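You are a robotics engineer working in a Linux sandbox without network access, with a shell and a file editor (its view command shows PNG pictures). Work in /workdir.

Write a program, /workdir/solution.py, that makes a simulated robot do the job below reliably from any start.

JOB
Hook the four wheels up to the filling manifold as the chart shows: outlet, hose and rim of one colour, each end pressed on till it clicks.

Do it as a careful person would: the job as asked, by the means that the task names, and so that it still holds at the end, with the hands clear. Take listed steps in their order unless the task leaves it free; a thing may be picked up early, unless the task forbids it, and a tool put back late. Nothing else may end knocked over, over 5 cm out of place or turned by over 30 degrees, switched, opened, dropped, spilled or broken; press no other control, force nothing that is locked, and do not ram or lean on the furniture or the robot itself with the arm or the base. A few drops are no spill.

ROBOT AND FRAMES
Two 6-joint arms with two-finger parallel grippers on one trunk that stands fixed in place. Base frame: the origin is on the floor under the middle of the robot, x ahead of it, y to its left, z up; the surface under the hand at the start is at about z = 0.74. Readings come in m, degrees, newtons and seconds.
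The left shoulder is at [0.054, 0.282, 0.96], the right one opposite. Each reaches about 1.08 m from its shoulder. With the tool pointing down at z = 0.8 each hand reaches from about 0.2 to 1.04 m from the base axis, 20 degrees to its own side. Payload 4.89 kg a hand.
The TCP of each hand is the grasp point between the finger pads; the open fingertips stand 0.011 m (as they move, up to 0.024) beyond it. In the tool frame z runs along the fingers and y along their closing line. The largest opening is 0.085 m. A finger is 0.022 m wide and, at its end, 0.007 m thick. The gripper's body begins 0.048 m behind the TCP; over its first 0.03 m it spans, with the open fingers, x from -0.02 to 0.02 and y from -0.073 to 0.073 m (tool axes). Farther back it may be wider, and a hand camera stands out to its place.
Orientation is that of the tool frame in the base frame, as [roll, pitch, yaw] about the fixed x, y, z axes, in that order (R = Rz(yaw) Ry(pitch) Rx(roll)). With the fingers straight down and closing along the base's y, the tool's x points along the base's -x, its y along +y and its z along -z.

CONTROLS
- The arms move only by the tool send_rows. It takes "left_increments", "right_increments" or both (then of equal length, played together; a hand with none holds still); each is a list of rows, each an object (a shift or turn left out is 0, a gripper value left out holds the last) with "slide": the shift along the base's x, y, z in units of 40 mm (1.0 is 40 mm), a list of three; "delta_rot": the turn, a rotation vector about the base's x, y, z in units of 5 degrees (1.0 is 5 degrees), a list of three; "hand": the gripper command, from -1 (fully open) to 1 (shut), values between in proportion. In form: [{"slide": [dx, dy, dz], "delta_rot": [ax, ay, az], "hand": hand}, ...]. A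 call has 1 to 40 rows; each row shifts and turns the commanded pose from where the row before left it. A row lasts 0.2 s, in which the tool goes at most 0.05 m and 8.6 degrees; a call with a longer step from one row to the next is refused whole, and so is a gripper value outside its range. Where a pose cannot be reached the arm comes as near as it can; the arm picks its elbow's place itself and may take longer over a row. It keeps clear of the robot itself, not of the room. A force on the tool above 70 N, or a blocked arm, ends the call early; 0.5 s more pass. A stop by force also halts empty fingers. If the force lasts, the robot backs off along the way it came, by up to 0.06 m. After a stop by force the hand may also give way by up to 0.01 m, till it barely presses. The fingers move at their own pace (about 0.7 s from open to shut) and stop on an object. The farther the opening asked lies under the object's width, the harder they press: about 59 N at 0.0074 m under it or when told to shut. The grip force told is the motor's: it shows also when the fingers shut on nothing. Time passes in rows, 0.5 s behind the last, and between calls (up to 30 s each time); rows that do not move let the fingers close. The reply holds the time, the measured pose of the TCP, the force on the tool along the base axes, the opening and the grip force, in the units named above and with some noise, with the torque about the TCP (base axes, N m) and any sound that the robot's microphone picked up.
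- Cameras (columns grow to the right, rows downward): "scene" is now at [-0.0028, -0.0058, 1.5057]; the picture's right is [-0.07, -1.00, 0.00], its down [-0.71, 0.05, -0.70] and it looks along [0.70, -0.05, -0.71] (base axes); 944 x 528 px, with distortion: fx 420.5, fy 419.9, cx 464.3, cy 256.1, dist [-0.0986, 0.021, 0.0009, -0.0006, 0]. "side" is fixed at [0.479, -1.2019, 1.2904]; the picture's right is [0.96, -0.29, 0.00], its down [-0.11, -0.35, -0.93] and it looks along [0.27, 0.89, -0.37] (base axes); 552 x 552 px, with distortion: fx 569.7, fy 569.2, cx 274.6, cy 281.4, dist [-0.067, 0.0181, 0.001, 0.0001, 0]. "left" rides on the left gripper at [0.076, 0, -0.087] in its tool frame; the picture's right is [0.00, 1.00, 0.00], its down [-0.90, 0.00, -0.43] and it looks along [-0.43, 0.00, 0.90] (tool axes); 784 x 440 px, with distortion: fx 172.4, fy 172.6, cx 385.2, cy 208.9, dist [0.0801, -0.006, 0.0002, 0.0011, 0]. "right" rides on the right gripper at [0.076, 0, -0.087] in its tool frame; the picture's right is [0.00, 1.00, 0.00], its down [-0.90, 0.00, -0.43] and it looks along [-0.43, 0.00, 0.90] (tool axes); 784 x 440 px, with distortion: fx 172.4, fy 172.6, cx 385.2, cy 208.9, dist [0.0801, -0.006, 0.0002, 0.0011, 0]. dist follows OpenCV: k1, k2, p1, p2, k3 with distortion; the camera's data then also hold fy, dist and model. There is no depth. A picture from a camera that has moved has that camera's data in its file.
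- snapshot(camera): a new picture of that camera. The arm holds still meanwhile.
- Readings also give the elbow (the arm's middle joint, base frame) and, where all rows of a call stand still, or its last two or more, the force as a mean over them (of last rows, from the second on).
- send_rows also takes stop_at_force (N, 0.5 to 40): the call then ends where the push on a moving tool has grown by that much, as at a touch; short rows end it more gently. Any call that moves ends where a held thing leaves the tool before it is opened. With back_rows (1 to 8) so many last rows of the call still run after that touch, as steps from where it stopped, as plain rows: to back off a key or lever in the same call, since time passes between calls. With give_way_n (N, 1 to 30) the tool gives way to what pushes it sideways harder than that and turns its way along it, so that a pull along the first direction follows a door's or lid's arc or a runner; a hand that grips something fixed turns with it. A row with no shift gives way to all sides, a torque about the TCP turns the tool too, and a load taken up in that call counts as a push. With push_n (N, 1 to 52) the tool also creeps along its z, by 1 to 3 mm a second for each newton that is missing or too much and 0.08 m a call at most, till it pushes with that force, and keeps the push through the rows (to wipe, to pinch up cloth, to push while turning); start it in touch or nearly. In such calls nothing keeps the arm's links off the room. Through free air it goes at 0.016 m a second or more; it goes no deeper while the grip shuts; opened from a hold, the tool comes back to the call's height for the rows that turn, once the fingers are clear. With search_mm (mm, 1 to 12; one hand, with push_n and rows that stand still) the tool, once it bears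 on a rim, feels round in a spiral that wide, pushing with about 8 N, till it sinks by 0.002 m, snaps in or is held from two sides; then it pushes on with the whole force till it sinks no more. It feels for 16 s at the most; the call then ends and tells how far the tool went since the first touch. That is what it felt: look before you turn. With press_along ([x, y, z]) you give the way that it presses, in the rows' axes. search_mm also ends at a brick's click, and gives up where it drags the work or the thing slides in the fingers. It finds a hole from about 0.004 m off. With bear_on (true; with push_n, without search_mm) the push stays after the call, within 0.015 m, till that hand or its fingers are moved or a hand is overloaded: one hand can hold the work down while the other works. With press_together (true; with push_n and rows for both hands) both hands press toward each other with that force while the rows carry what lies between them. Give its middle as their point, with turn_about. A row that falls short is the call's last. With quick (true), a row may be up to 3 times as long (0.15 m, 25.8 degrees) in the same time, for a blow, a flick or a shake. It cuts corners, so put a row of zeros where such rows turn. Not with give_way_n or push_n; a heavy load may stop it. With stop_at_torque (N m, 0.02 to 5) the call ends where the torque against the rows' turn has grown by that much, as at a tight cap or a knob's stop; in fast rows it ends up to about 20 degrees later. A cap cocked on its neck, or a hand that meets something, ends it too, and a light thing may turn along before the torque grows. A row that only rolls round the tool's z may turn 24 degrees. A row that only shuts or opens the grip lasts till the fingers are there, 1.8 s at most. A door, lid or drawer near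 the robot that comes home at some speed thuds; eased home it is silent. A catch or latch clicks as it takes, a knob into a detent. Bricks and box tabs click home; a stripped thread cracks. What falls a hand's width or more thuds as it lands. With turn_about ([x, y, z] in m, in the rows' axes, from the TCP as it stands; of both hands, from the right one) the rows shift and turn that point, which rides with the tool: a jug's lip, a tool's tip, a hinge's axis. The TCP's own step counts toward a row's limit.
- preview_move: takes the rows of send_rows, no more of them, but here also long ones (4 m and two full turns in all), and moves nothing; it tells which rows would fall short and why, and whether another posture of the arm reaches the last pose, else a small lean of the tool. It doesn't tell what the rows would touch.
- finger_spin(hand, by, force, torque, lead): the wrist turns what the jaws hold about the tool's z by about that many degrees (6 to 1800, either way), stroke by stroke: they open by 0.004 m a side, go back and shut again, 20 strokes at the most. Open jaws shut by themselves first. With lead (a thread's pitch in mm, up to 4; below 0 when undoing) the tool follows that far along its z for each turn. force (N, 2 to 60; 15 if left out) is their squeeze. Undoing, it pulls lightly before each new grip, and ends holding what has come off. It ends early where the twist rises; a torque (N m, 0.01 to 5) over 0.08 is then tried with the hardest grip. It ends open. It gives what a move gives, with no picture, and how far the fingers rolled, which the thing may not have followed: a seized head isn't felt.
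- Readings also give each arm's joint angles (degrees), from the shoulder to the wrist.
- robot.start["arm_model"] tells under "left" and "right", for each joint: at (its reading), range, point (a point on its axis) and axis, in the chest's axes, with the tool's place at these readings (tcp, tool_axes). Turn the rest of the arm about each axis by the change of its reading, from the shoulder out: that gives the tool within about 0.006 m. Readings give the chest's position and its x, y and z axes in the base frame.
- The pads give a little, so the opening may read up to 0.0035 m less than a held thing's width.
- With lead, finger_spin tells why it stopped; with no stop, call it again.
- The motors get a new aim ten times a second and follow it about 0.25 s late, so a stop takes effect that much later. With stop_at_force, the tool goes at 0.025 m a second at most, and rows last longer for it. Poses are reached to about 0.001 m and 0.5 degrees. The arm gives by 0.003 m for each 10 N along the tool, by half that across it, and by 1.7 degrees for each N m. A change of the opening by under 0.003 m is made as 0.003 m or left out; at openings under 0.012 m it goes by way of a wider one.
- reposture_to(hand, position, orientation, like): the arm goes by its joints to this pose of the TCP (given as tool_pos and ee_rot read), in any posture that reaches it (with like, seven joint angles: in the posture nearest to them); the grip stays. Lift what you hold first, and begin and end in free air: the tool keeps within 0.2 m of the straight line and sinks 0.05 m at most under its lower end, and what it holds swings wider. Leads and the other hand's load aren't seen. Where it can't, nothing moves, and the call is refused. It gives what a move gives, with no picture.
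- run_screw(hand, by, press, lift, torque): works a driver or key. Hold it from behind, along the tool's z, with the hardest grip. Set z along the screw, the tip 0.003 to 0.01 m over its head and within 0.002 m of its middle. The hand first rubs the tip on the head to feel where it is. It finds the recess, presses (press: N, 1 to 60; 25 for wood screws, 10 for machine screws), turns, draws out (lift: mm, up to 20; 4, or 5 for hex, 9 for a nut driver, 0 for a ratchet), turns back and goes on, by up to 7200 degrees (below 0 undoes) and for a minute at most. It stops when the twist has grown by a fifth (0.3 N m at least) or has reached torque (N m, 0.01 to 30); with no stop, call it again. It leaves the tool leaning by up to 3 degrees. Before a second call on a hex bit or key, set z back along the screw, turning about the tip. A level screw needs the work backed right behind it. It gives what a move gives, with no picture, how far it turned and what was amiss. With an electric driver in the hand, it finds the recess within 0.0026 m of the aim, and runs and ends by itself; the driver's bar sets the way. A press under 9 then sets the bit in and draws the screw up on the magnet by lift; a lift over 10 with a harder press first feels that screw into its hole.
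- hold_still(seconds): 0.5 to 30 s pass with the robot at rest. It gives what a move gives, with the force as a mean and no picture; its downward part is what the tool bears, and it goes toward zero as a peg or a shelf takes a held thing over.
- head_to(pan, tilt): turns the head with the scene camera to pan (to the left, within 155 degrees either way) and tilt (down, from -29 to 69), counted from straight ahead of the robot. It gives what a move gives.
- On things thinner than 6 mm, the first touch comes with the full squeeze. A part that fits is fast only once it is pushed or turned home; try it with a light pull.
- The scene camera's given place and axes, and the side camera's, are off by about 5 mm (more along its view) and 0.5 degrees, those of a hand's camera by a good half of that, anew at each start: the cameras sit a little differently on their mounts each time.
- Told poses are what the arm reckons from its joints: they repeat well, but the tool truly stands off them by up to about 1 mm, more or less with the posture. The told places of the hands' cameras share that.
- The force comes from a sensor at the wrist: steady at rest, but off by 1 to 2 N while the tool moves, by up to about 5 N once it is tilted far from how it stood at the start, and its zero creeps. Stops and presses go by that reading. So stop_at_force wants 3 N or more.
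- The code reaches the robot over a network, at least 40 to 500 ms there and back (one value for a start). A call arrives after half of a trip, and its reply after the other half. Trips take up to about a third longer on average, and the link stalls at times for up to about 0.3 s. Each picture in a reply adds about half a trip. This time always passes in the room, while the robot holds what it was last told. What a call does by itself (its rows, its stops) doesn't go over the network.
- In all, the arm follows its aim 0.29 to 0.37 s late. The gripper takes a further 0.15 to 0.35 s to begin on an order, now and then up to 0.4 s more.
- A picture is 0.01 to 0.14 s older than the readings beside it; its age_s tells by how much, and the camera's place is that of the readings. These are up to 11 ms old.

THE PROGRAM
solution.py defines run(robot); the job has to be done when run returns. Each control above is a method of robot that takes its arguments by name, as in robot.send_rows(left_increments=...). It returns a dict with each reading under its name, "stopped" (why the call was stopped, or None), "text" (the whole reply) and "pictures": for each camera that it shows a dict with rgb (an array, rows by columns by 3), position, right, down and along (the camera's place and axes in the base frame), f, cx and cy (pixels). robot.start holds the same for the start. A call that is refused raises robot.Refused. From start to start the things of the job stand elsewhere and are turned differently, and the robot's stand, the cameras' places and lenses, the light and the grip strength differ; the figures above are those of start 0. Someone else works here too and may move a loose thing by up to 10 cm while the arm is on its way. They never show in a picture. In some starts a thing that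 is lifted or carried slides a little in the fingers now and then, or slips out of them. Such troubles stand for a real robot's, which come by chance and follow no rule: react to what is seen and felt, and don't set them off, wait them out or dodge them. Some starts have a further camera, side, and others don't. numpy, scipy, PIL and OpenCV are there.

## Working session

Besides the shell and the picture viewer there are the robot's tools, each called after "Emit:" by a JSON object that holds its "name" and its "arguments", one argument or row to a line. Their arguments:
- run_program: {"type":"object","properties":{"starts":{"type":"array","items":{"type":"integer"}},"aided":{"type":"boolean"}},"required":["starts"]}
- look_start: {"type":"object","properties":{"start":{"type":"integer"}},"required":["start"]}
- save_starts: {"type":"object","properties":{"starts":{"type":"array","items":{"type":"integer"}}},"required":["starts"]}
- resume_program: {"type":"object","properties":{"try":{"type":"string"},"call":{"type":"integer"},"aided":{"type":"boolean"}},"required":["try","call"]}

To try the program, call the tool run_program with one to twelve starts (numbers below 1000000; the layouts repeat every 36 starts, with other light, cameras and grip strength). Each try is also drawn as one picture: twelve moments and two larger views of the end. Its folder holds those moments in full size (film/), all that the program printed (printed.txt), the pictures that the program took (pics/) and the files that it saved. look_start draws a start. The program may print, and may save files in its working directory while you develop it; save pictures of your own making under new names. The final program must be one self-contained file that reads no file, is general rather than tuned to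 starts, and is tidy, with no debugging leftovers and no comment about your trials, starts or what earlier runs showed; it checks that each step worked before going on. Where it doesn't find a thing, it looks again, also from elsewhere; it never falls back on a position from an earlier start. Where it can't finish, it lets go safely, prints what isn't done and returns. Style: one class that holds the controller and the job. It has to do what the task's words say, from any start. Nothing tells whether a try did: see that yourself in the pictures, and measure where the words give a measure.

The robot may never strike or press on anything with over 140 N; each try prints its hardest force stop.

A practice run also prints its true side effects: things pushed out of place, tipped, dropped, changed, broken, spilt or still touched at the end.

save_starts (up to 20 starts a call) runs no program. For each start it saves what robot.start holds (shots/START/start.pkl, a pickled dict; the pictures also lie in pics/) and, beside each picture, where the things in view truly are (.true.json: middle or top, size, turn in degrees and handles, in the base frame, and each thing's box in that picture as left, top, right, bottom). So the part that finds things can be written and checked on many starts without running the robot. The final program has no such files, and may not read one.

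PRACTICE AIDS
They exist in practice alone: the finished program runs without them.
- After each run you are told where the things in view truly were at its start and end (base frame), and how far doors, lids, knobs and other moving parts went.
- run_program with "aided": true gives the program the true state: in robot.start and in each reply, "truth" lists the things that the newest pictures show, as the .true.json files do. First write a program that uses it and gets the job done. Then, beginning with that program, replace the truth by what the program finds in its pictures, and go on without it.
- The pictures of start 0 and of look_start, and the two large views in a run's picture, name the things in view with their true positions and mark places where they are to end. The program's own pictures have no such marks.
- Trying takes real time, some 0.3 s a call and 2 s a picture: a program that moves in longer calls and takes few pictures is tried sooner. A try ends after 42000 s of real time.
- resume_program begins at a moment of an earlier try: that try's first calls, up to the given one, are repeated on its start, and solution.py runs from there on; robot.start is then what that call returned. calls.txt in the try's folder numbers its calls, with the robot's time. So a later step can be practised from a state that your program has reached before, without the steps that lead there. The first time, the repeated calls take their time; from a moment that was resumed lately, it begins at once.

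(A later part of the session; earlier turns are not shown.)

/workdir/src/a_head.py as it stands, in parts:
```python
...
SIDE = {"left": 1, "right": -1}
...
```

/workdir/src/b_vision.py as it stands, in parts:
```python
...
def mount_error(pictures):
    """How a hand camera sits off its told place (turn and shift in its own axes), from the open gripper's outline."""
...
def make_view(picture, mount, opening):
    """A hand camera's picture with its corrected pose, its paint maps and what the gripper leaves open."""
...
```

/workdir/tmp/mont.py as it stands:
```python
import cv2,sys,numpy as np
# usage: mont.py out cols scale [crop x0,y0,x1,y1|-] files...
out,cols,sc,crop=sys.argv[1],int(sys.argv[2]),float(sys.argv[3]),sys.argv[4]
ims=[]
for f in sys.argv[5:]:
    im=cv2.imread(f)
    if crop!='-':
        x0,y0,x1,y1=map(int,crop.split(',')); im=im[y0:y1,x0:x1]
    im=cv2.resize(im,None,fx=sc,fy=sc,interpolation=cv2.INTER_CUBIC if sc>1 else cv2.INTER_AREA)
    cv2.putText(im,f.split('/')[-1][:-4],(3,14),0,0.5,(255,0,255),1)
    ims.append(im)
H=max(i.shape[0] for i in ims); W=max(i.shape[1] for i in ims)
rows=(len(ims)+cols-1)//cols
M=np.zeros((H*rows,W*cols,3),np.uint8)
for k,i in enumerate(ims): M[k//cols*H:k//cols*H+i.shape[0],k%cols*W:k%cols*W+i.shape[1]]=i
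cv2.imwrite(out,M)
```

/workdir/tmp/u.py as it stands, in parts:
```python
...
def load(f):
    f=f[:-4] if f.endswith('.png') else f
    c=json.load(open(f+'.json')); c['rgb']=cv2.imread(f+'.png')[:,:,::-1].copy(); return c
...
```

Emit:
{"name": "run_program", "arguments": {
  "starts": [0,1,2,3,6,12,15,24,26,30,31,17],
  "aided": true
}}

```text
start 0: the program ran to its end; ended at 23 s after 25 calls; force stops 0; side effects: none; picture: runs/009_start0/film.png
truly, at the start (base frame, m): red filling hose middle [0.659, 0.156, 0.744]; red hose plug middle [0.655, 0.405, 0.749], turned -172.0 degrees; red valve chuck middle [0.666, -0.086, 0.749], turned -175.0 degrees; green filling hose middle [0.706, -0.086, 0.744]; green hose plug middle [0.699, 0.163, 0.749], turned -171.0 degrees; green valve chuck middle [0.713, -0.328, 0.749], turned -174.0 degrees; yellow filling hose middle [0.75, 0.227, 0.745]; yellow hose plug middle [0.757, 0.406, 0.749], turned -175.0 degrees; yellow valve chuck middle [0.74, 0.056, 0.749], turned -179.0 degrees; blue filling hose middle [0.726, -0.255, 0.745]; blue hose plug middle [0.722, -0.076, 0.749], turned -171.0 degrees; blue valve chuck middle [0.726, -0.427, 0.749], turned -174.0 degrees; green-rimmed wheel middle [0.867, -0.271, 0.779], turned -93.0 degrees; red-rimmed wheel middle [0.855, 0.265, 0.779], turned -90.0 degrees
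truly, at the end (base frame, m): red filling hose middle [0.659, 0.156, 0.744]; red hose plug middle [0.655, 0.405, 0.749], turned -172.0 degrees; red valve chuck middle [0.666, -0.086, 0.749], turned -175.0 degrees; green filling hose middle [0.706, -0.086, 0.744]; green hose plug middle [0.699, 0.163, 0.749], turned -171.0 degrees; green valve chuck middle [0.713, -0.328, 0.749], turned -174.0 degrees; yellow filling hose middle [0.75, 0.227, 0.745]; yellow hose plug middle [0.757, 0.406, 0.749], turned -175.0 degrees; yellow valve chuck middle [0.74, 0.056, 0.749], turned -179.0 degrees; blue filling hose middle [0.726, -0.255, 0.745]; blue hose plug middle [0.722, -0.076, 0.749], turned -171.0 degrees; blue valve chuck middle [0.726, -0.427, 0.749], turned -174.0 degrees; blue-rimmed wheel middle [0.95, -0.098, 0.779], turned -90.0 degrees; yellow-rimmed wheel middle [0.955, 0.08, 0.779], turned -91.0 degrees; red-rimmed wheel middle [0.855, 0.265, 0.779], turned -90.0 degrees; green-rimmed wheel middle [0.867, -0.271, 0.779], turned -93.0 degrees

start 1: the program ran to its end; ended at 22 s after 25 calls; force stops 0; side effects: none; picture: runs/009_start1/film.png
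truly, at the start (base frame, m): red filling hose middle [0.643, 0.05, 0.744]; red hose plug middle [0.641, 0.299, 0.749], turned -173.0 degrees; red valve chuck middle [0.648, -0.191, 0.749], turned -176.0 degrees; green filling hose middle [0.669, -0.211, 0.744]; green hose plug middle [0.687, 0.037, 0.749], turned -177.0 degrees; green valve chuck middle [0.652, -0.452, 0.749], turned 180.0 degrees; yellow filling hose middle [0.722, 0.146, 0.745]; yellow hose plug middle [0.697, 0.323, 0.749], turned -165.0 degrees; yellow valve chuck middle [0.742, -0.025, 0.749], turned -169.0 degrees; blue filling hose middle [0.73, -0.311, 0.745]; blue hose plug middle [0.723, -0.132, 0.749], turned -169.0 degrees; blue valve chuck middle [0.732, -0.482, 0.749], turned -173.0 degrees; green-rimmed wheel middle [0.855, -0.365, 0.779], turned -90.0 degrees; red-rimmed wheel middle [0.855, 0.165, 0.779], turned -90.0 degrees
truly, at the end (base frame, m): red filling hose middle [0.643, 0.05, 0.744]; red hose plug middle [0.641, 0.299, 0.749], turned -173.0 degrees; red valve chuck middle [0.648, -0.191, 0.749], turned -176.0 degrees; green filling hose middle [0.669, -0.211, 0.744]; green hose plug middle [0.687, 0.037, 0.749], turned -177.0 degrees; green valve chuck middle [0.652, -0.452, 0.749], turned 180.0 degrees; yellow filling hose middle [0.722, 0.146, 0.745]; yellow hose plug middle [0.697, 0.323, 0.749], turned -165.0 degrees; yellow valve chuck middle [0.742, -0.025, 0.749], turned -169.0 degrees; blue filling hose middle [0.73, -0.311, 0.745]; blue hose plug middle [0.723, -0.132, 0.749], turned -169.0 degrees; blue valve chuck middle [0.732, -0.482, 0.749], turned -173.0 degrees; red-rimmed wheel middle [0.855, 0.165, 0.779], turned -90.0 degrees; yellow-rimmed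 wheel middle [0.939, -0.013, 0.779], turned -84.0 degrees; blue-rimmed wheel middle [0.95, -0.198, 0.779], turned -90.0 degrees; green-rimmed wheel middle [0.855, -0.365, 0.779], turned -90.0 degrees

start 2: the program ran to its end; ended at 24 s after 25 calls; force stops 0; side effects: none; picture: runs/009_start2/film.png
truly, at the start (base frame, m): red filling hose middle [0.655, 0.009, 0.745]; red hose plug middle [0.632, 0.254, 0.749], turned -166.0 degrees; red valve chuck middle [0.636, -0.216, 0.75], turned -106.0 degrees; green filling hose middle [0.665, -0.071, 0.748]; green hose plug middle [0.624, 0.169, 0.749], turned -66.0 degrees; green valve chuck middle [0.681, -0.31, 0.749], turned -159.0 degrees; yellow filling hose middle [0.705, 0.205, 0.745]; yellow hose plug middle [0.687, 0.383, 0.749], turned -167.0 degrees; yellow valve chuck middle [0.719, 0.034, 0.749], turned -171.0 degrees; blue filling hose middle [0.739, -0.243, 0.745]; blue hose plug middle [0.731, -0.064, 0.749], turned -169.0 degrees; blue valve chuck middle [0.743, -0.414, 0.749], turned -173.0 degrees; green-rimmed wheel middle [0.855, -0.315, 0.779], turned -90.0 degrees; red-rimmed wheel middle [0.832, 0.215, 0.779], turned -90.0 degrees
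truly, at the end (base frame, m): red filling hose middle [0.655, 0.009, 0.745]; red hose plug middle [0.632, 0.254, 0.749], turned -166.0 degrees; red valve chuck middle [0.636, -0.216, 0.75], turned -106.0 degrees; green filling hose middle [0.665, -0.071, 0.748]; green hose plug middle [0.624, 0.169, 0.749], turned -66.0 degrees; green valve chuck middle [0.681, -0.31, 0.749], turned -159.0 degrees; yellow filling hose middle [0.705, 0.205, 0.745]; yellow hose plug middle [0.687, 0.383, 0.749], turned -167.0 degrees; yellow valve chuck middle [0.719, 0.034, 0.749], turned -171.0 degrees; blue filling hose middle [0.739, -0.243, 0.745]; blue hose plug middle [0.731, -0.064, 0.749], turned -169.0 degrees; blue valve chuck middle [0.743, -0.414, 0.749], turned -173.0 degrees; red-rimmed wheel middle [0.832, 0.215, 0.779], turned -90.0 degrees; blue-rimmed wheel middle [0.932, -0.146, 0.779], turned -90.0 degrees; yellow-rimmed wheel middle [0.932, 0.044, 0.779], turned -91.0 degrees; green-rimmed wheel middle [0.855, -0.315, 0.779], turned -90.0 degrees

start 3: the program ran to its end; ended at 22 s after 25 calls; force stops 0; side effects: none; picture: runs/009_start3/film.png
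truly, at the start (base frame, m): red filling hose middle [0.715, 0.186, 0.744]; red hose plug middle [0.743, 0.433, 0.749], turned -179.0 degrees; red valve chuck middle [0.693, -0.055, 0.749], turned -178.0 degrees; green filling hose middle [0.759, -0.024, 0.762]; green hose plug middle [0.929, 0.085, 0.756], turned 98.0 degrees; green valve chuck middle [0.707, -0.241, 0.749], turned -20.0 degrees; yellow filling hose middle [0.792, 0.345, 0.745]; yellow hose plug middle [0.808, 0.523, 0.749], turned -178.0 degrees; yellow valve chuck middle [0.773, 0.175, 0.749], turned 178.0 degrees; blue filling hose middle [0.79, -0.171, 0.745]; blue hose plug middle [0.761, 0.006, 0.749], turned -162.0 degrees; blue valve chuck middle [0.814, -0.341, 0.749], turned -166.0 degrees
truly, at the end (base frame, m): red filling hose middle [0.715, 0.186, 0.744]; red hose plug middle [0.743, 0.433, 0.749], turned -179.0 degrees; red valve chuck middle [0.693, -0.055, 0.749], turned -178.0 degrees; green filling hose middle [0.759, -0.024, 0.762]; green hose plug middle [0.929, 0.085, 0.756], turned 98.0 degrees; green valve chuck middle [0.707, -0.241, 0.749], turned -20.0 degrees; yellow filling hose middle [0.792, 0.345, 0.745]; yellow hose plug middle [0.808, 0.523, 0.749], turned -178.0 degrees; yellow valve chuck middle [0.773, 0.175, 0.749], turned 178.0 degrees; blue filling hose middle [0.79, -0.171, 0.745]; blue hose plug middle [0.761, 0.006, 0.749], turned -162.0 degrees; blue valve chuck middle [0.814, -0.341, 0.749], turned -166.0 degrees; green-rimmed wheel middle [0.902, -0.176, 0.779], turned -88.0 degrees; yellow-rimmed wheel middle [0.986, 0.184, 0.779], turned -93.0 degrees; blue-rimmed wheel middle [1.0, 0.002, 0.779], turned -90.0 degrees; red-rimmed wheel middle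 [0.904, 0.375, 0.779], turned -91.0 degrees

start 6: the program ran to its end; ended at 27 s after 25 calls; force stops 0; side effects: none; picture: runs/009_start6/film.png
truly, at the start (base frame, m): red filling hose middle [0.84, 0.032, 0.789]; red hose plug middle [0.688, 0.171, 0.749], turned -160.0 degrees; red valve chuck middle [1.031, 0.054, 0.762], turned 99.0 degrees; green filling hose middle [0.658, -0.173, 0.744]; green hose plug middle [0.688, 0.074, 0.749], turned -175.0 degrees; green valve chuck middle [0.632, -0.412, 0.749], turned -178.0 degrees; yellow filling hose middle [0.731, 0.162, 0.745]; yellow hose plug middle [0.738, 0.341, 0.749], turned -178.0 degrees; yellow valve chuck middle [0.719, -0.009, 0.749], turned 176.0 degrees; blue filling hose middle [0.736, -0.284, 0.745]; blue hose plug middle [0.719, -0.106, 0.749], turned -166.0 degrees; blue valve chuck middle [0.75, -0.455, 0.749], turned -169.0 degrees; green-rimmed wheel middle [0.835, -0.325, 0.779], turned -89.0 degrees; blue-rimmed wheel middle [0.95, -0.148, 0.779], turned -90.0 degrees; red-rimmed wheel middle [0.846, 0.227, 0.779], turned -90.0 degrees
truly, at the end (base frame, m): red filling hose middle [0.84, 0.032, 0.789]; red hose plug middle [0.688, 0.171, 0.749], turned -160.0 degrees; red valve chuck middle [1.031, 0.054, 0.762], turned 99.0 degrees; green filling hose middle [0.658, -0.173, 0.744]; green hose plug middle [0.688, 0.074, 0.749], turned -175.0 degrees; green valve chuck middle [0.632, -0.412, 0.749], turned -178.0 degrees; yellow filling hose middle [0.731, 0.162, 0.745]; yellow hose plug middle [0.738, 0.341, 0.749], turned -178.0 degrees; yellow valve chuck middle [0.719, -0.009, 0.749], turned 176.0 degrees; blue filling hose middle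 [0.736, -0.284, 0.745]; blue hose plug middle [0.719, -0.106, 0.749], turned -166.0 degrees; blue valve chuck middle [0.75, -0.455, 0.749], turned -169.0 degrees; red-rimmed wheel middle [0.846, 0.227, 0.779], turned -90.0 degrees; yellow-rimmed wheel middle [0.937, 0.042, 0.779], turned -91.0 degrees; blue-rimmed wheel middle [0.95, -0.148, 0.779], turned -90.0 degrees; green-rimmed wheel middle [0.835, -0.325, 0.779], turned -89.0 degrees

start 12: the program ran to its end; ended at 24 s after 25 calls; force stops 0; side effects: none; picture: runs/009_start12/film.png
truly, at the start (base frame, m): red filling hose middle [0.806, -0.327, 0.764]; red hose plug middle [0.656, -0.202, 0.755], turned 24.0 degrees; red valve chuck middle [0.877, -0.226, 0.798], turned -153.0 degrees; green filling hose middle [0.676, -0.044, 0.744]; green hose plug middle [0.692, 0.205, 0.749], turned 173.0 degrees; green valve chuck middle [0.648, -0.284, 0.749], turned 138.0 degrees; yellow filling hose middle [0.723, 0.272, 0.745]; yellow hose plug middle [0.707, 0.45, 0.749], turned -168.0 degrees; yellow valve chuck middle [0.734, 0.101, 0.749], turned -172.0 degrees; blue filling hose middle [0.724, -0.157, 0.745]; blue hose plug middle [0.728, 0.022, 0.749], turned -173.0 degrees; blue valve chuck middle [0.717, -0.329, 0.749], turned -179.0 degrees; green-rimmed wheel middle [0.837, -0.268, 0.779], turned -90.0 degrees
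truly, at the end (base frame, m): red filling hose middle [0.806, -0.327, 0.764]; red hose plug middle [0.656, -0.202, 0.755], turned 24.0 degrees; red valve chuck middle [0.877, -0.226, 0.798], turned -153.0 degrees; green filling hose middle [0.676, -0.044, 0.744]; green hose plug middle [0.692, 0.205, 0.749], turned 173.0 degrees; green valve chuck middle [0.648, -0.284, 0.749], turned 138.0 degrees; yellow filling hose middle [0.723, 0.272, 0.745]; yellow hose plug middle [0.707, 0.45, 0.749], turned -168.0 degrees; yellow valve chuck middle [0.734, 0.101, 0.749], turned -172.0 degrees; blue filling hose middle [0.724, -0.157, 0.745]; blue hose plug middle [0.728, 0.022, 0.749], turned -173.0 degrees; blue valve chuck middle [0.717, -0.329, 0.749], turned -179.0 degrees; blue-rimmed wheel middle [0.95, -0.098, 0.779], turned -90.0 degrees; yellow-rimmed wheel middle [0.965, 0.09, 0.779], turned -94.0 degrees; red-rimmed wheel middle [0.845, 0.272, 0.779], turned -90.0 degrees; green-rimmed wheel middle [0.837, -0.268, 0.779], turned -90.0 degrees

start 15: the program ran to its end; ended at 22 s after 25 calls; force stops 0; side effects: none; picture: runs/009_start15/film.png
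truly, at the start (base frame, m): red filling hose middle [0.664, 0.137, 0.744]; red hose plug middle [0.664, 0.386, 0.749], turned -173.0 degrees; red valve chuck middle [0.666, -0.104, 0.749], turned -176.0 degrees; green filling hose middle [0.761, -0.196, 0.744]; green hose plug middle [0.692, 0.042, 0.749], turned -152.0 degrees; green valve chuck middle [0.808, -0.433, 0.749], turned 160.0 degrees; yellow filling hose middle [0.722, 0.221, 0.745]; yellow hose plug middle [0.705, 0.399, 0.749], turned -168.0 degrees; yellow valve chuck middle [0.734, 0.05, 0.749], turned -171.0 degrees; blue filling hose middle [0.912, -0.428, 0.75]; blue hose plug middle [1.074, -0.5, 0.749], turned 59.0 degrees; blue valve chuck middle [0.745, -0.406, 0.751], turned -92.0 degrees; red-rimmed wheel middle [0.856, 0.273, 0.779], turned -94.0 degrees; green-rimmed wheel middle [0.855, -0.265, 0.779], turned -90.0 degrees
truly, at the end (base frame, m): red filling hose middle [0.664, 0.137, 0.744]; red hose plug middle [0.664, 0.386, 0.749], turned -173.0 degrees; red valve chuck middle [0.666, -0.104, 0.749], turned -176.0 degrees; green filling hose middle [0.761, -0.196, 0.744]; green hose plug middle [0.692, 0.042, 0.749], turned -152.0 degrees; green valve chuck middle [0.808, -0.433, 0.749], turned 160.0 degrees; yellow filling hose middle [0.722, 0.221, 0.745]; yellow hose plug middle [0.705, 0.399, 0.749], turned -168.0 degrees; yellow valve chuck middle [0.734, 0.05, 0.749], turned -171.0 degrees; blue filling hose middle [0.912, -0.428, 0.75]; blue hose plug middle [1.074, -0.5, 0.749], turned 59.0 degrees; blue valve chuck middle [0.745, -0.406, 0.751], turned -92.0 degrees; blue-rimmed wheel middle [0.95, -0.098, 0.779], turned -90.0 degrees; yellow-rimmed wheel middle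 [0.962, 0.088, 0.779], turned -95.0 degrees; red-rimmed wheel middle [0.856, 0.273, 0.779], turned -94.0 degrees; green-rimmed wheel middle [0.855, -0.265, 0.779], turned -90.0 degrees

start 24: the program ran to its end; ended at 28 s after 25 calls; force stops 0; side effects: none; picture: runs/009_start24/film.png
truly, at the start (base frame, m): red filling hose middle [0.759, 0.185, 0.768]; red hose plug middle [0.675, 0.404, 0.749], turned -171.0 degrees; red valve chuck middle [0.94, 0.054, 0.791], turned 72.0 degrees; green filling hose middle [0.649, -0.134, 0.744]; green hose plug middle [0.692, 0.108, 0.749], turned 171.0 degrees; green valve chuck middle [0.645, -0.373, 0.749], turned -179.0 degrees; yellow filling hose middle [0.715, 0.203, 0.745]; yellow hose plug middle [0.705, 0.382, 0.749], turned -170.0 degrees; yellow valve chuck middle [0.72, 0.032, 0.749], turned -174.0 degrees; blue filling hose middle [0.734, -0.272, 0.745]; blue hose plug middle [0.728, -0.093, 0.749], turned -170.0 degrees; blue valve chuck middle [0.736, -0.443, 0.749], turned -173.0 degrees; green-rimmed wheel middle [0.855, -0.265, 0.779], turned -90.0 degrees; red-rimmed wheel middle [0.855, 0.265, 0.779], turned -90.0 degrees; yellow-rimmed wheel middle [0.926, 0.087, 0.779], turned -89.0 degrees
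truly, at the end (base frame, m): red filling hose middle [0.759, 0.185, 0.768]; red hose plug middle [0.675, 0.404, 0.749], turned -171.0 degrees; red valve chuck middle [0.94, 0.054, 0.791], turned 72.0 degrees; green filling hose middle [0.649, -0.134, 0.744]; green hose plug middle [0.692, 0.108, 0.749], turned 171.0 degrees; green valve chuck middle [0.645, -0.373, 0.749], turned -179.0 degrees; yellow filling hose middle [0.715, 0.203, 0.745]; yellow hose plug middle [0.705, 0.382, 0.749], turned -170.0 degrees; yellow valve chuck middle [0.72, 0.032, 0.749], turned -174.0 degrees; blue filling hose middle [0.734, -0.272, 0.745]; blue hose plug middle [0.728, -0.093, 0.749], turned -170.0 degrees; blue valve chuck middle [0.736, -0.443, 0.749], turned -173.0 degrees; yellow-rimmed wheel middle [0.926, 0.087, 0.779], turned -89.0 degrees; blue-rimmed wheel middle [0.948, -0.095, 0.779], turned -90.0 degrees; red-rimmed wheel middle [0.855, 0.265, 0.779], turned -90.0 degrees; green-rimmed wheel middle [0.855, -0.265, 0.779], turned -90.0 degrees

start 26: the program ran to its end; ended at 20 s after 25 calls; force stops 0; side effects: none; picture: runs/009_start26/film.png
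truly, at the start (base frame, m): red filling hose middle [0.674, -0.016, 0.744]; red hose plug middle [0.652, 0.232, 0.749], turned -179.0 degrees; red valve chuck middle [0.71, -0.256, 0.749], turned -175.0 degrees; green filling hose middle [0.911, -0.316, 0.746]; green hose plug middle [1.127, -0.428, 0.749], turned 55.0 degrees; green valve chuck middle [0.678, -0.294, 0.75], turned -170.0 degrees; yellow filling hose middle [0.745, 0.176, 0.745]; yellow hose plug middle [0.762, 0.354, 0.749], turned -178.0 degrees; yellow valve chuck middle [0.726, 0.006, 0.749], turned 178.0 degrees; blue filling hose middle [0.751, -0.267, 0.745]; blue hose plug middle [0.747, -0.088, 0.749], turned -176.0 degrees; blue valve chuck middle [0.748, -0.439, 0.749], turned -177.0 degrees; red-rimmed wheel middle [0.855, 0.165, 0.779], turned -90.0 degrees; green-rimmed wheel middle [0.868, -0.367, 0.779], turned -90.0 degrees
truly, at the end (base frame, m): red filling hose middle [0.674, -0.016, 0.744]; red hose plug middle [0.652, 0.232, 0.749], turned -179.0 degrees; red valve chuck middle [0.71, -0.256, 0.749], turned -175.0 degrees; green filling hose middle [0.911, -0.316, 0.746]; green hose plug middle [1.127, -0.428, 0.749], turned 55.0 degrees; green valve chuck middle [0.678, -0.294, 0.75], turned -170.0 degrees; yellow filling hose middle [0.745, 0.176, 0.745]; yellow hose plug middle [0.762, 0.354, 0.749], turned -178.0 degrees; yellow valve chuck middle [0.726, 0.006, 0.749], turned 178.0 degrees; blue filling hose middle [0.751, -0.267, 0.745]; blue hose plug middle [0.747, -0.088, 0.749], turned -176.0 degrees; blue valve chuck middle [0.748, -0.439, 0.749], turned -177.0 degrees; red-rimmed wheel middle [0.855, 0.165, 0.779], turned -90.0 degrees; yellow-rimmed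 wheel middle [0.961, -0.016, 0.779], turned -89.0 degrees; blue-rimmed wheel middle [0.95, -0.198, 0.779], turned -90.0 degrees; green-rimmed wheel middle [0.868, -0.367, 0.779], turned -90.0 degrees

start 30: the program ran to its end; ended at 23 s after 25 calls; force stops 0; side effects: none; picture: runs/009_start30/film.png
truly, at the start (base frame, m): red filling hose middle [0.66, 0.007, 0.744]; red hose plug middle [0.684, 0.255, 0.749], turned 179.0 degrees; red valve chuck middle [0.64, -0.234, 0.749], turned 178.0 degrees; green filling hose middle [0.714, -0.118, 0.756]; green hose plug middle [0.797, 0.109, 0.789], turned 152.0 degrees; green valve chuck middle [0.695, -0.354, 0.749], turned -150.0 degrees; yellow filling hose middle [0.723, 0.268, 0.745]; yellow hose plug middle [0.703, 0.446, 0.749], turned -167.0 degrees; yellow valve chuck middle [0.737, 0.097, 0.749], turned -171.0 degrees; blue filling hose middle [0.748, -0.237, 0.745]; blue hose plug middle [0.725, -0.059, 0.749], turned -163.0 degrees; blue valve chuck middle [0.766, -0.407, 0.749], turned -168.0 degrees; green-rimmed wheel middle [0.874, -0.27, 0.779], turned -90.0 degrees; red-rimmed wheel middle [0.85, 0.27, 0.779], turned -92.0 degrees; blue-rimmed wheel middle [0.95, -0.098, 0.779], turned -90.0 degrees; yellow-rimmed wheel middle [0.928, 0.088, 0.779], turned -91.0 degrees
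truly, at the end (base frame, m): red filling hose middle [0.66, 0.007, 0.744]; red hose plug middle [0.684, 0.255, 0.749], turned 179.0 degrees; red valve chuck middle [0.64, -0.234, 0.749], turned 178.0 degrees; green filling hose middle [0.714, -0.118, 0.756]; green hose plug middle [0.797, 0.109, 0.789], turned 152.0 degrees; green valve chuck middle [0.695, -0.354, 0.749], turned -150.0 degrees; yellow filling hose middle [0.723, 0.268, 0.745]; yellow hose plug middle [0.703, 0.446, 0.749], turned -167.0 degrees; yellow valve chuck middle [0.737, 0.097, 0.749], turned -171.0 degrees; blue filling hose middle [0.748, -0.237, 0.745]; blue hose plug middle [0.725, -0.059, 0.749], turned -163.0 degrees; blue valve chuck middle [0.766, -0.407, 0.749], turned -168.0 degrees; yellow-rimmed wheel middle [0.928, 0.088, 0.779], turned -91.0 degrees; blue-rimmed wheel middle [0.95, -0.098, 0.779], turned -90.0 degrees; red-rimmed wheel middle [0.85, 0.27, 0.779], turned -92.0 degrees; green-rimmed wheel middle [0.874, -0.27, 0.779], turned -90.0 degrees

start 31: the program ran to its end; ended at 23 s after 25 calls; force stops 0; side effects: none; picture: runs/009_start31/film.png
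truly, at the start (base frame, m): red filling hose middle [0.68, 0.043, 0.746]; red hose plug middle [0.676, 0.288, 0.749], turned -163.0 degrees; red valve chuck middle [0.673, -0.189, 0.749], turned -172.0 degrees; green filling hose middle [0.67, -0.113, 0.744]; green hose plug middle [0.702, 0.124, 0.749], turned -161.0 degrees; green valve chuck middle [0.63, -0.347, 0.749], turned -176.0 degrees; yellow filling hose middle [0.725, 0.192, 0.745]; yellow hose plug middle [0.707, 0.37, 0.749], turned -167.0 degrees; yellow valve chuck middle [0.739, 0.021, 0.749], turned -171.0 degrees; blue filling hose middle [0.739, -0.246, 0.745]; blue hose plug middle [0.724, -0.067, 0.749], turned -167.0 degrees; blue valve chuck middle [0.75, -0.417, 0.749], turned -170.0 degrees; green-rimmed wheel middle [0.862, -0.323, 0.779], turned -88.0 degrees; red-rimmed wheel middle [0.855, 0.215, 0.779], turned -90.0 degrees; blue-rimmed wheel middle [0.945, -0.139, 0.779], turned -90.0 degrees
truly, at the end (base frame, m): red filling hose middle [0.68, 0.043, 0.746]; red hose plug middle [0.676, 0.288, 0.749], turned -163.0 degrees; red valve chuck middle [0.673, -0.189, 0.749], turned -172.0 degrees; green filling hose middle [0.67, -0.113, 0.744]; green hose plug middle [0.702, 0.124, 0.749], turned -161.0 degrees; green valve chuck middle [0.63, -0.347, 0.749], turned -176.0 degrees; yellow filling hose middle [0.725, 0.192, 0.745]; yellow hose plug middle [0.707, 0.37, 0.749], turned -167.0 degrees; yellow valve chuck middle [0.739, 0.021, 0.749], turned -171.0 degrees; blue filling hose middle [0.739, -0.246, 0.745]; blue hose plug middle [0.724, -0.067, 0.749], turned -167.0 degrees; blue valve chuck middle [0.75, -0.417, 0.749], turned -170.0 degrees; red-rimmed wheel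 middle [0.855, 0.215, 0.779], turned -90.0 degrees; blue-rimmed wheel middle [0.945, -0.139, 0.779], turned -90.0 degrees; yellow-rimmed wheel middle [0.95, 0.048, 0.779], turned -90.0 degrees; green-rimmed wheel middle [0.862, -0.323, 0.779], turned -88.0 degrees

start 17: the program ran to its end; ended at 23 s after 25 calls; force stops 0; side effects: none; picture: runs/009_start17/film.png
truly, at the start (base frame, m): red filling hose middle [0.663, 0.175, 0.744]; red hose plug middle [0.69, 0.423, 0.749], turned -179.0 degrees; red valve chuck middle [0.64, -0.065, 0.749], turned 178.0 degrees; green filling hose middle [0.686, 0.028, 0.744]; green hose plug middle [0.699, 0.277, 0.749], turned -176.0 degrees; green valve chuck middle [0.674, -0.213, 0.749], turned -179.0 degrees; yellow filling hose middle [0.745, 0.311, 0.745]; yellow hose plug middle [0.756, 0.489, 0.749], turned -177.0 degrees; yellow valve chuck middle [0.73, 0.14, 0.749], turned 180.0 degrees; blue filling hose middle [0.726, -0.111, 0.745]; blue hose plug middle [0.719, 0.068, 0.749], turned -169.0 degrees; blue valve chuck middle [0.729, -0.282, 0.749], turned -173.0 degrees; green-rimmed wheel middle [0.855, -0.215, 0.779], turned -90.0 degrees; blue-rimmed wheel middle [0.931, -0.034, 0.779], turned -90.0 degrees
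truly, at the end (base frame, m): red filling hose middle [0.663, 0.175, 0.744]; red hose plug middle [0.69, 0.423, 0.749], turned -179.0 degrees; red valve chuck middle [0.64, -0.065, 0.749], turned 178.0 degrees; green filling hose middle [0.686, 0.028, 0.744]; green hose plug middle [0.699, 0.277, 0.749], turned -176.0 degrees; green valve chuck middle [0.674, -0.213, 0.749], turned -179.0 degrees; yellow filling hose middle [0.745, 0.311, 0.745]; yellow hose plug middle [0.756, 0.489, 0.749], turned -177.0 degrees; yellow valve chuck middle [0.73, 0.14, 0.749], turned 180.0 degrees; blue filling hose middle [0.726, -0.111, 0.745]; blue hose plug middle [0.719, 0.068, 0.749], turned -169.0 degrees; blue valve chuck middle [0.729, -0.282, 0.749], turned -173.0 degrees; blue-rimmed wheel middle [0.931, -0.034, 0.779], turned -90.0 degrees; yellow-rimmed wheel middle [0.95, 0.148, 0.779], turned -90.0 degrees; green-rimmed wheel middle [0.855, -0.215, 0.779], turned -90.0 degrees; red-rimmed wheel middle [0.862, 0.318, 0.779], turned -88.0 degrees
```

```bash
cd /workdir; tail -qn1 runs/009_start*/log.txt; ls -la --time-style=full-iso runs | tail -13; cat runs/009_start6/log.txt | head -20; R=runs/009_start6/pics; ls $R | grep png | tr '\n' ' '; python tmp/mont.py tmp/a.png 2 1 - $R/002_left.png $R/003_right.png $R/005_left.png $R/006_right.png $R/011_left.png $R/014_left.png $R/020_left.png $R/023_left.png
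```

```text
real 27.55069637298584 cpu 0.521567081
real 29.541908264160156 cpu 0.606771651
real 29.078123331069946 cpu 0.508303611
real 29.281888961791992 cpu 0.599571141
real 30.768799304962158 cpu 0.648089923
real 30.900636672973633 cpu 0.579069781
real 33.116090297698975 cpu 0.59018147
real 25.93724274635315 cpu 0.535829836
real 29.0388765335083 cpu 0.576120126
real 29.123047590255737 cpu 0.609867923
real 27.976720333099365 cpu 0.495051441
real 32.703712463378906 cpu 0.624093101
drwxr-xr-x  4 agent agent 4096 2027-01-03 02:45:12.866542421 +0000 008_start0
drwxr-xr-x  4 agent agent 4096 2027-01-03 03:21:23.002621737 +0000 009_start0
drwxr-xr-x  4 agent agent 4096 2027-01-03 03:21:03.274621016 +0000 009_start1
drwxr-xr-x  4 agent agent 4096 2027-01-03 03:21:21.282621675 +0000 009_start12
drwxr-xr-x  4 agent agent 4096 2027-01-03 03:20:44.842620343 +0000 009_start15
drwxr-xr-x  4 agent agent 4096 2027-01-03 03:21:07.154621158 +0000 009_start17
drwxr-xr-x  4 agent agent 4096 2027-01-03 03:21:02.466620987 +0000 009_start2
drwxr-xr-x  4 agent agent 4096 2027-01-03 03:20:46.726620412 +0000 009_start24
drwxr-xr-x  4 agent agent 4096 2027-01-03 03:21:23.550621758 +0000 009_start26
drwxr-xr-x  4 agent agent 4096 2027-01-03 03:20:44.606620334 +0000 009_start3
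drwxr-xr-x  4 agent agent 4096 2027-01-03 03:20:43.842620306 +0000 009_start30
drwxr-xr-x  4 agent agent 4096 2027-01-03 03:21:23.110621741 +0000 009_start31
drwxr-xr-x  4 agent agent 4096 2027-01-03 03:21:08.542621209 +0000 009_start6
   #1 l t2 7  [0.7002, 0.1403, 0.9995] F [0.0, 0.5, 1.3] w 0.0853  
   #1 r t2 7  [0.6998, -0.1399, 0.9997] F [-0.7, -0.2, -0.2] w 0.0853  
   #2 snap left
   #3 snap right
   #4 l t5 7  [0.8598, 0.2397, 1.0006] F [0.0, 0.2, 0.4] w 0.0853  
   #4 r t5 7  [0.8599, -0.2407, 0.9999] F [-0.3, 0.0, -0.3] w 0.0853  
   #5 snap left
   #6 snap right
   #7 l t9 8  [0.7, 0.4205, 1.0002] F [0.5, 0.6, 0.0] w 0.0853  
   #7 r t9 8  [0.7007, -0.4192, 0.9999] F [0.2, 0.0, -0.1] w 0.0853  
   #8 snap left
   #9 snap right
   #10 l t12 10  [0.7, 0.1395, 0.9298] F [0.4, 0.8, 0.0] w 0.0853  
   #10 r t12 10  [0.6996, -0.1405, 0.9294] F [-0.2, 0.1, 0.1] w 0.0853  
   #11 snap left
   #12 snap right
   #13 l t15 7  [0.8607, 0.2399, 0.9299] F [-0.1, 0.3, 0.0] w 0.0853  
   #13 r t15 7  [0.86, -0.24, 0.93] F [-0.4, 0.5, -0.4] w 0.0853  
   #14 snap left
   #15 snap right
000_left.png 000_right.png 000_scene.png 000_side.png 002_left.png 003_right.png 006_left.png 007_right.png 009_left.png 010_right.png 013_left.png 014_right.png 016_left.png 017_right.png 020_left.png 021_right.png 023_left.png 024_right.png 027_left.png 028_right.png 029_scene.png [ WARN:0@0.024] global loadsave.cpp:275 findDecoder imread_('runs/009_start6/pics/005_left.png'): can't open/read file: check file path/integrity
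Traceback (most recent call last):
  File "/workdir/tmp/mont.py", line 9, in <module>
    im=cv2.resize(im,None,fx=sc,fy=sc,interpolation=cv2.INTER_CUBIC if sc>1 else cv2.INTER_AREA)
cv2.error: OpenCV(4.12.0) /io/opencv/modules/imgproc/src/resize.cpp:4208: error: (-215:Assertion failed) !ssize.empty() in function 'resize'
```

View /workdir/tmp/a.png

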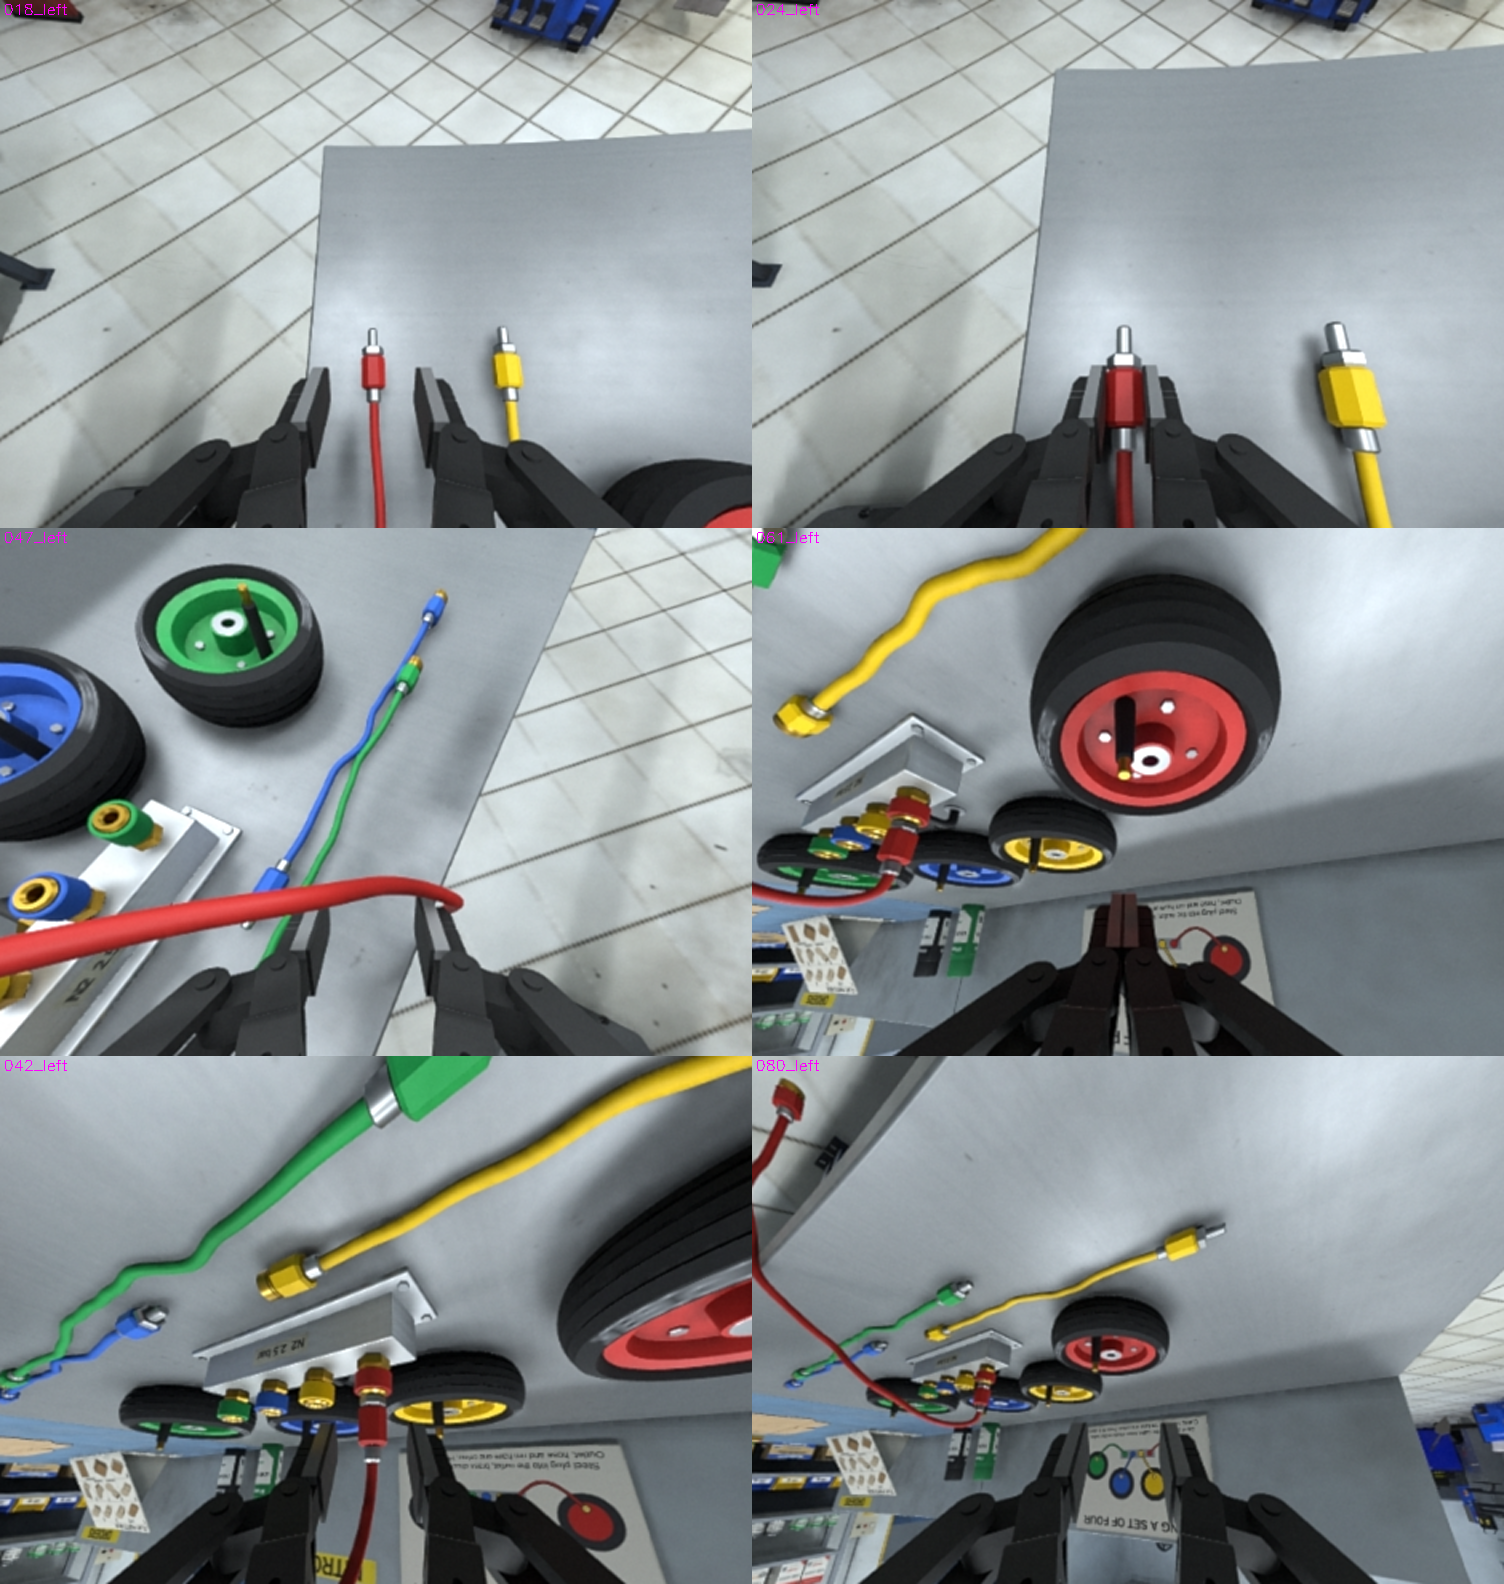

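```bash
cd /workdir && cat > tmp/dev.py <<'E'
import pickle,glob,cv2,os,sys,time,numpy as np
np.set_printoptions(precision=4,suppress=True,linewidth=200)
def calls(run,images=True):
    out=[]; f=open(f'{run}/calls.pkl','rb')
    while True:
        try: out.append(pickle.load(f))
        except EOFError: break
    files=sorted(x for x in glob.glob(f'{run}/pics/*.png') if not os.path.basename(x).startswith('000'))
    k=0
    for name,kw,r in out:
        for cam,p in (r.get('pictures') or {}).items():
            if name=='start': fn=f'{run}/pics/000_{cam}.png'
            else: fn=files[k]; k+=1; assert cam in fn
            p['file']=fn
            if images and os.path.exists(fn): p['rgb']=cv2.imread(fn)[:,:,::-1].copy()
    return out
def shots(run):
    """list of (camera, picture, last readings, truth)"""
    res=[]; last=None
    for i,(name,kw,r) in enumerate(calls(run)):
        if name!='snapshot' and 'refused' not in r: last=r
        for cam,p in (r.get('pictures') or {}).items():
            p['call']=i; res.append((cam,p,last,{t['name']:t for t in r.get('truth',[])}))
    return res
def source(*parts):
    return ''.join(open(f).read() for f in sorted(glob.glob('/workdir/src/*.py')) if not parts or os.path.basename(f)[0] in parts)
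E
R=runs/009_start6/pics; python tmp/mont.py tmp/a.png 2 1 - $R/002_left.png $R/003_right.png $R/006_left.png $R/007_right.png $R/013_left.png $R/016_left.png $R/023_left.png $R/027_left.png; head -12 runs/009_start6/calls.txt
```

```text
1 2.2 s send_rows
2 2.5 s snapshot
3 2.9 s snapshot
4 5.3 s send_rows
5 5.5 s snapshot
6 5.9 s snapshot
7 8.6 s send_rows
8 8.8 s snapshot
9 9.2 s snapshot
10 12.3 s send_rows
11 12.6 s snapshot
12 13.0 s snapshot
```

View /workdir/tmp/a.png

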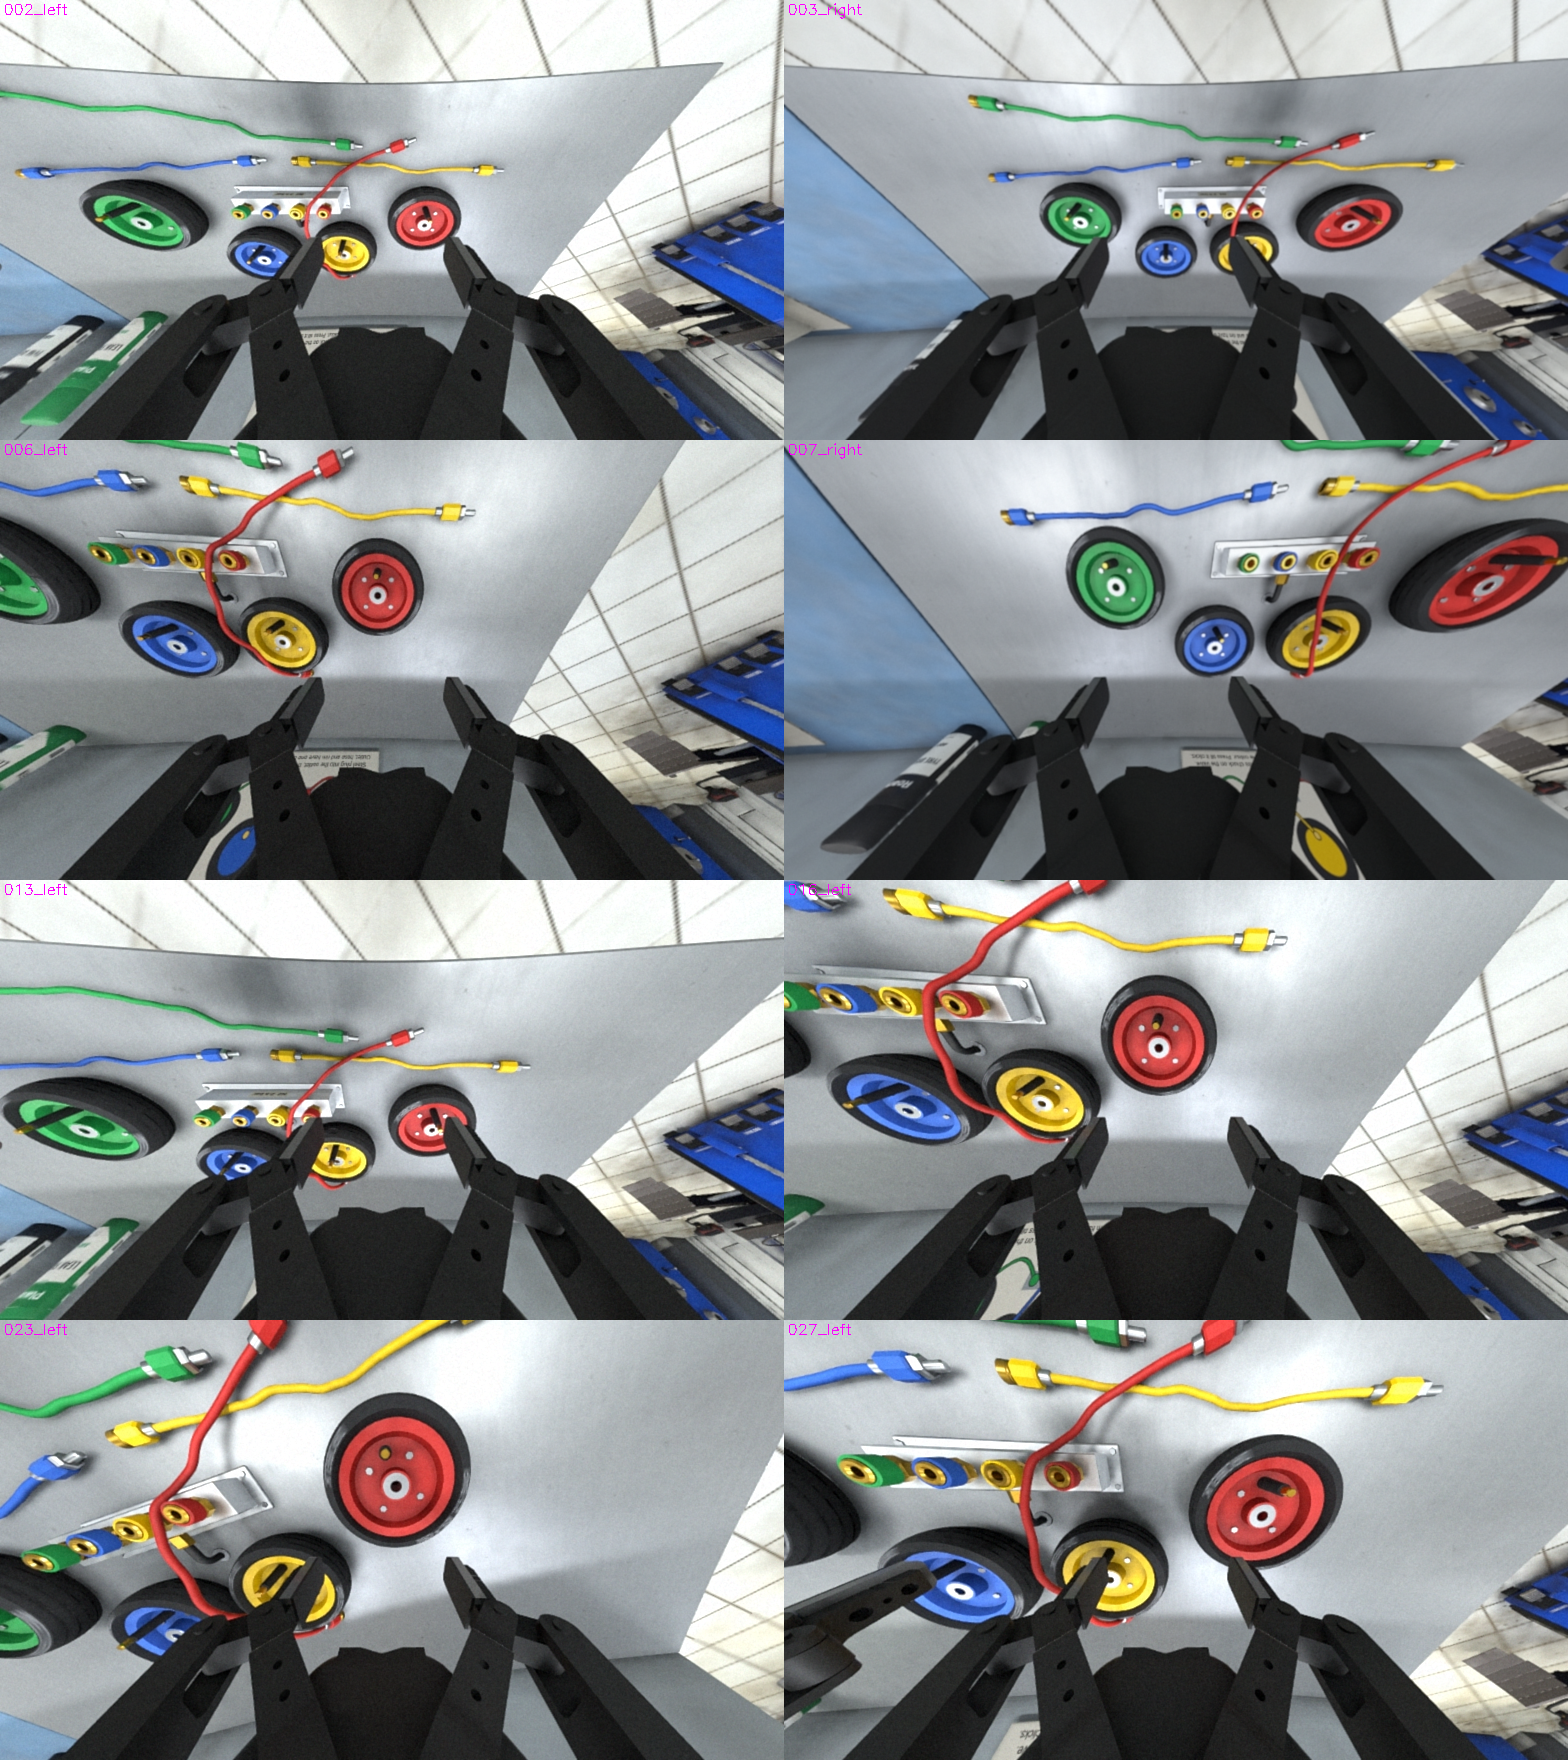

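```bash
cd /workdir && cat > tmp/t.py <<'E'
import sys; sys.path.insert(0,'tmp')
from dev import *
exec(source('a','b'))
ims=[]
for run,k in (('runs/009_start6',-3),('runs/009_start17',-2),('runs/009_start24',11)):
    S=[s for s in shots(run)]
    cam,p,r,T=S[k]
    for h in SIDE:
        ps=[s[1] for s in S if s[0]==h]
        print(run,h,mount_error(ps[:4]),mount_error(ps[4:]))
    m=mount_error([s[1] for s in S if s[0]==cam][:4])
    t=time.time(); v=make_view(p,m,0.085); print(time.time()-t)
    col=sum(v.paint[c][...,None]*np.array(b) for c,b in (('red',(0,0,255)),('yellow',(0,255,255)),('green',(0,255,0)),('blue',(255,100,0))))
    col=np.clip(col+(1-v.open)[...,None]*60,0,255).astype(np.uint8)
    a=p['rgb'][:,:,::-1].copy(); a[cv2.Canny((v.open*255).astype(np.uint8),50,100)>0]=(255,0,255)
    ims.append(np.hstack([a,col]))
cv2.imwrite('tmp/a.png',np.vstack(ims))
E
python tmp/t.py
```

```text
runs/009_start6 left [-0.0057  0.0008 -0.0016  0.0015  0.0006 -0.0025] [-0.0058  0.0005 -0.0014  0.0015  0.0006 -0.0025]
runs/009_start6 right [-0.0079 -0.0045 -0.0043  0.0002  0.0011 -0.0025] [-0.0094 -0.0045 -0.004   0.0002  0.0012 -0.0026]
0.090179443359375
runs/009_start17 left [ 0.0002  0.0029  0.0042 -0.0009  0.0016  0.0037] [ 0.0004  0.0031  0.0046 -0.0009  0.0016  0.0037]
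runs/009_start17 right [-0.0063  0.0009  0.      0.0014 -0.0013 -0.0035] [-0.0062  0.0005  0.0001  0.0014 -0.0014 -0.0035]
0.08223843574523926
runs/009_start24 left [ 0.0019 -0.0011  0.0001  0.001   0.0005 -0.0022] [ 0.0012 -0.0011 -0.0006  0.001   0.0006 -0.0023]
runs/009_start24 right [ 0.0003 -0.0024  0.0001  0.0014  0.0018  0.0001] [-0.0006 -0.0022  0.0005  0.0014  0.0018  0.0001]
0.08488821983337402
```

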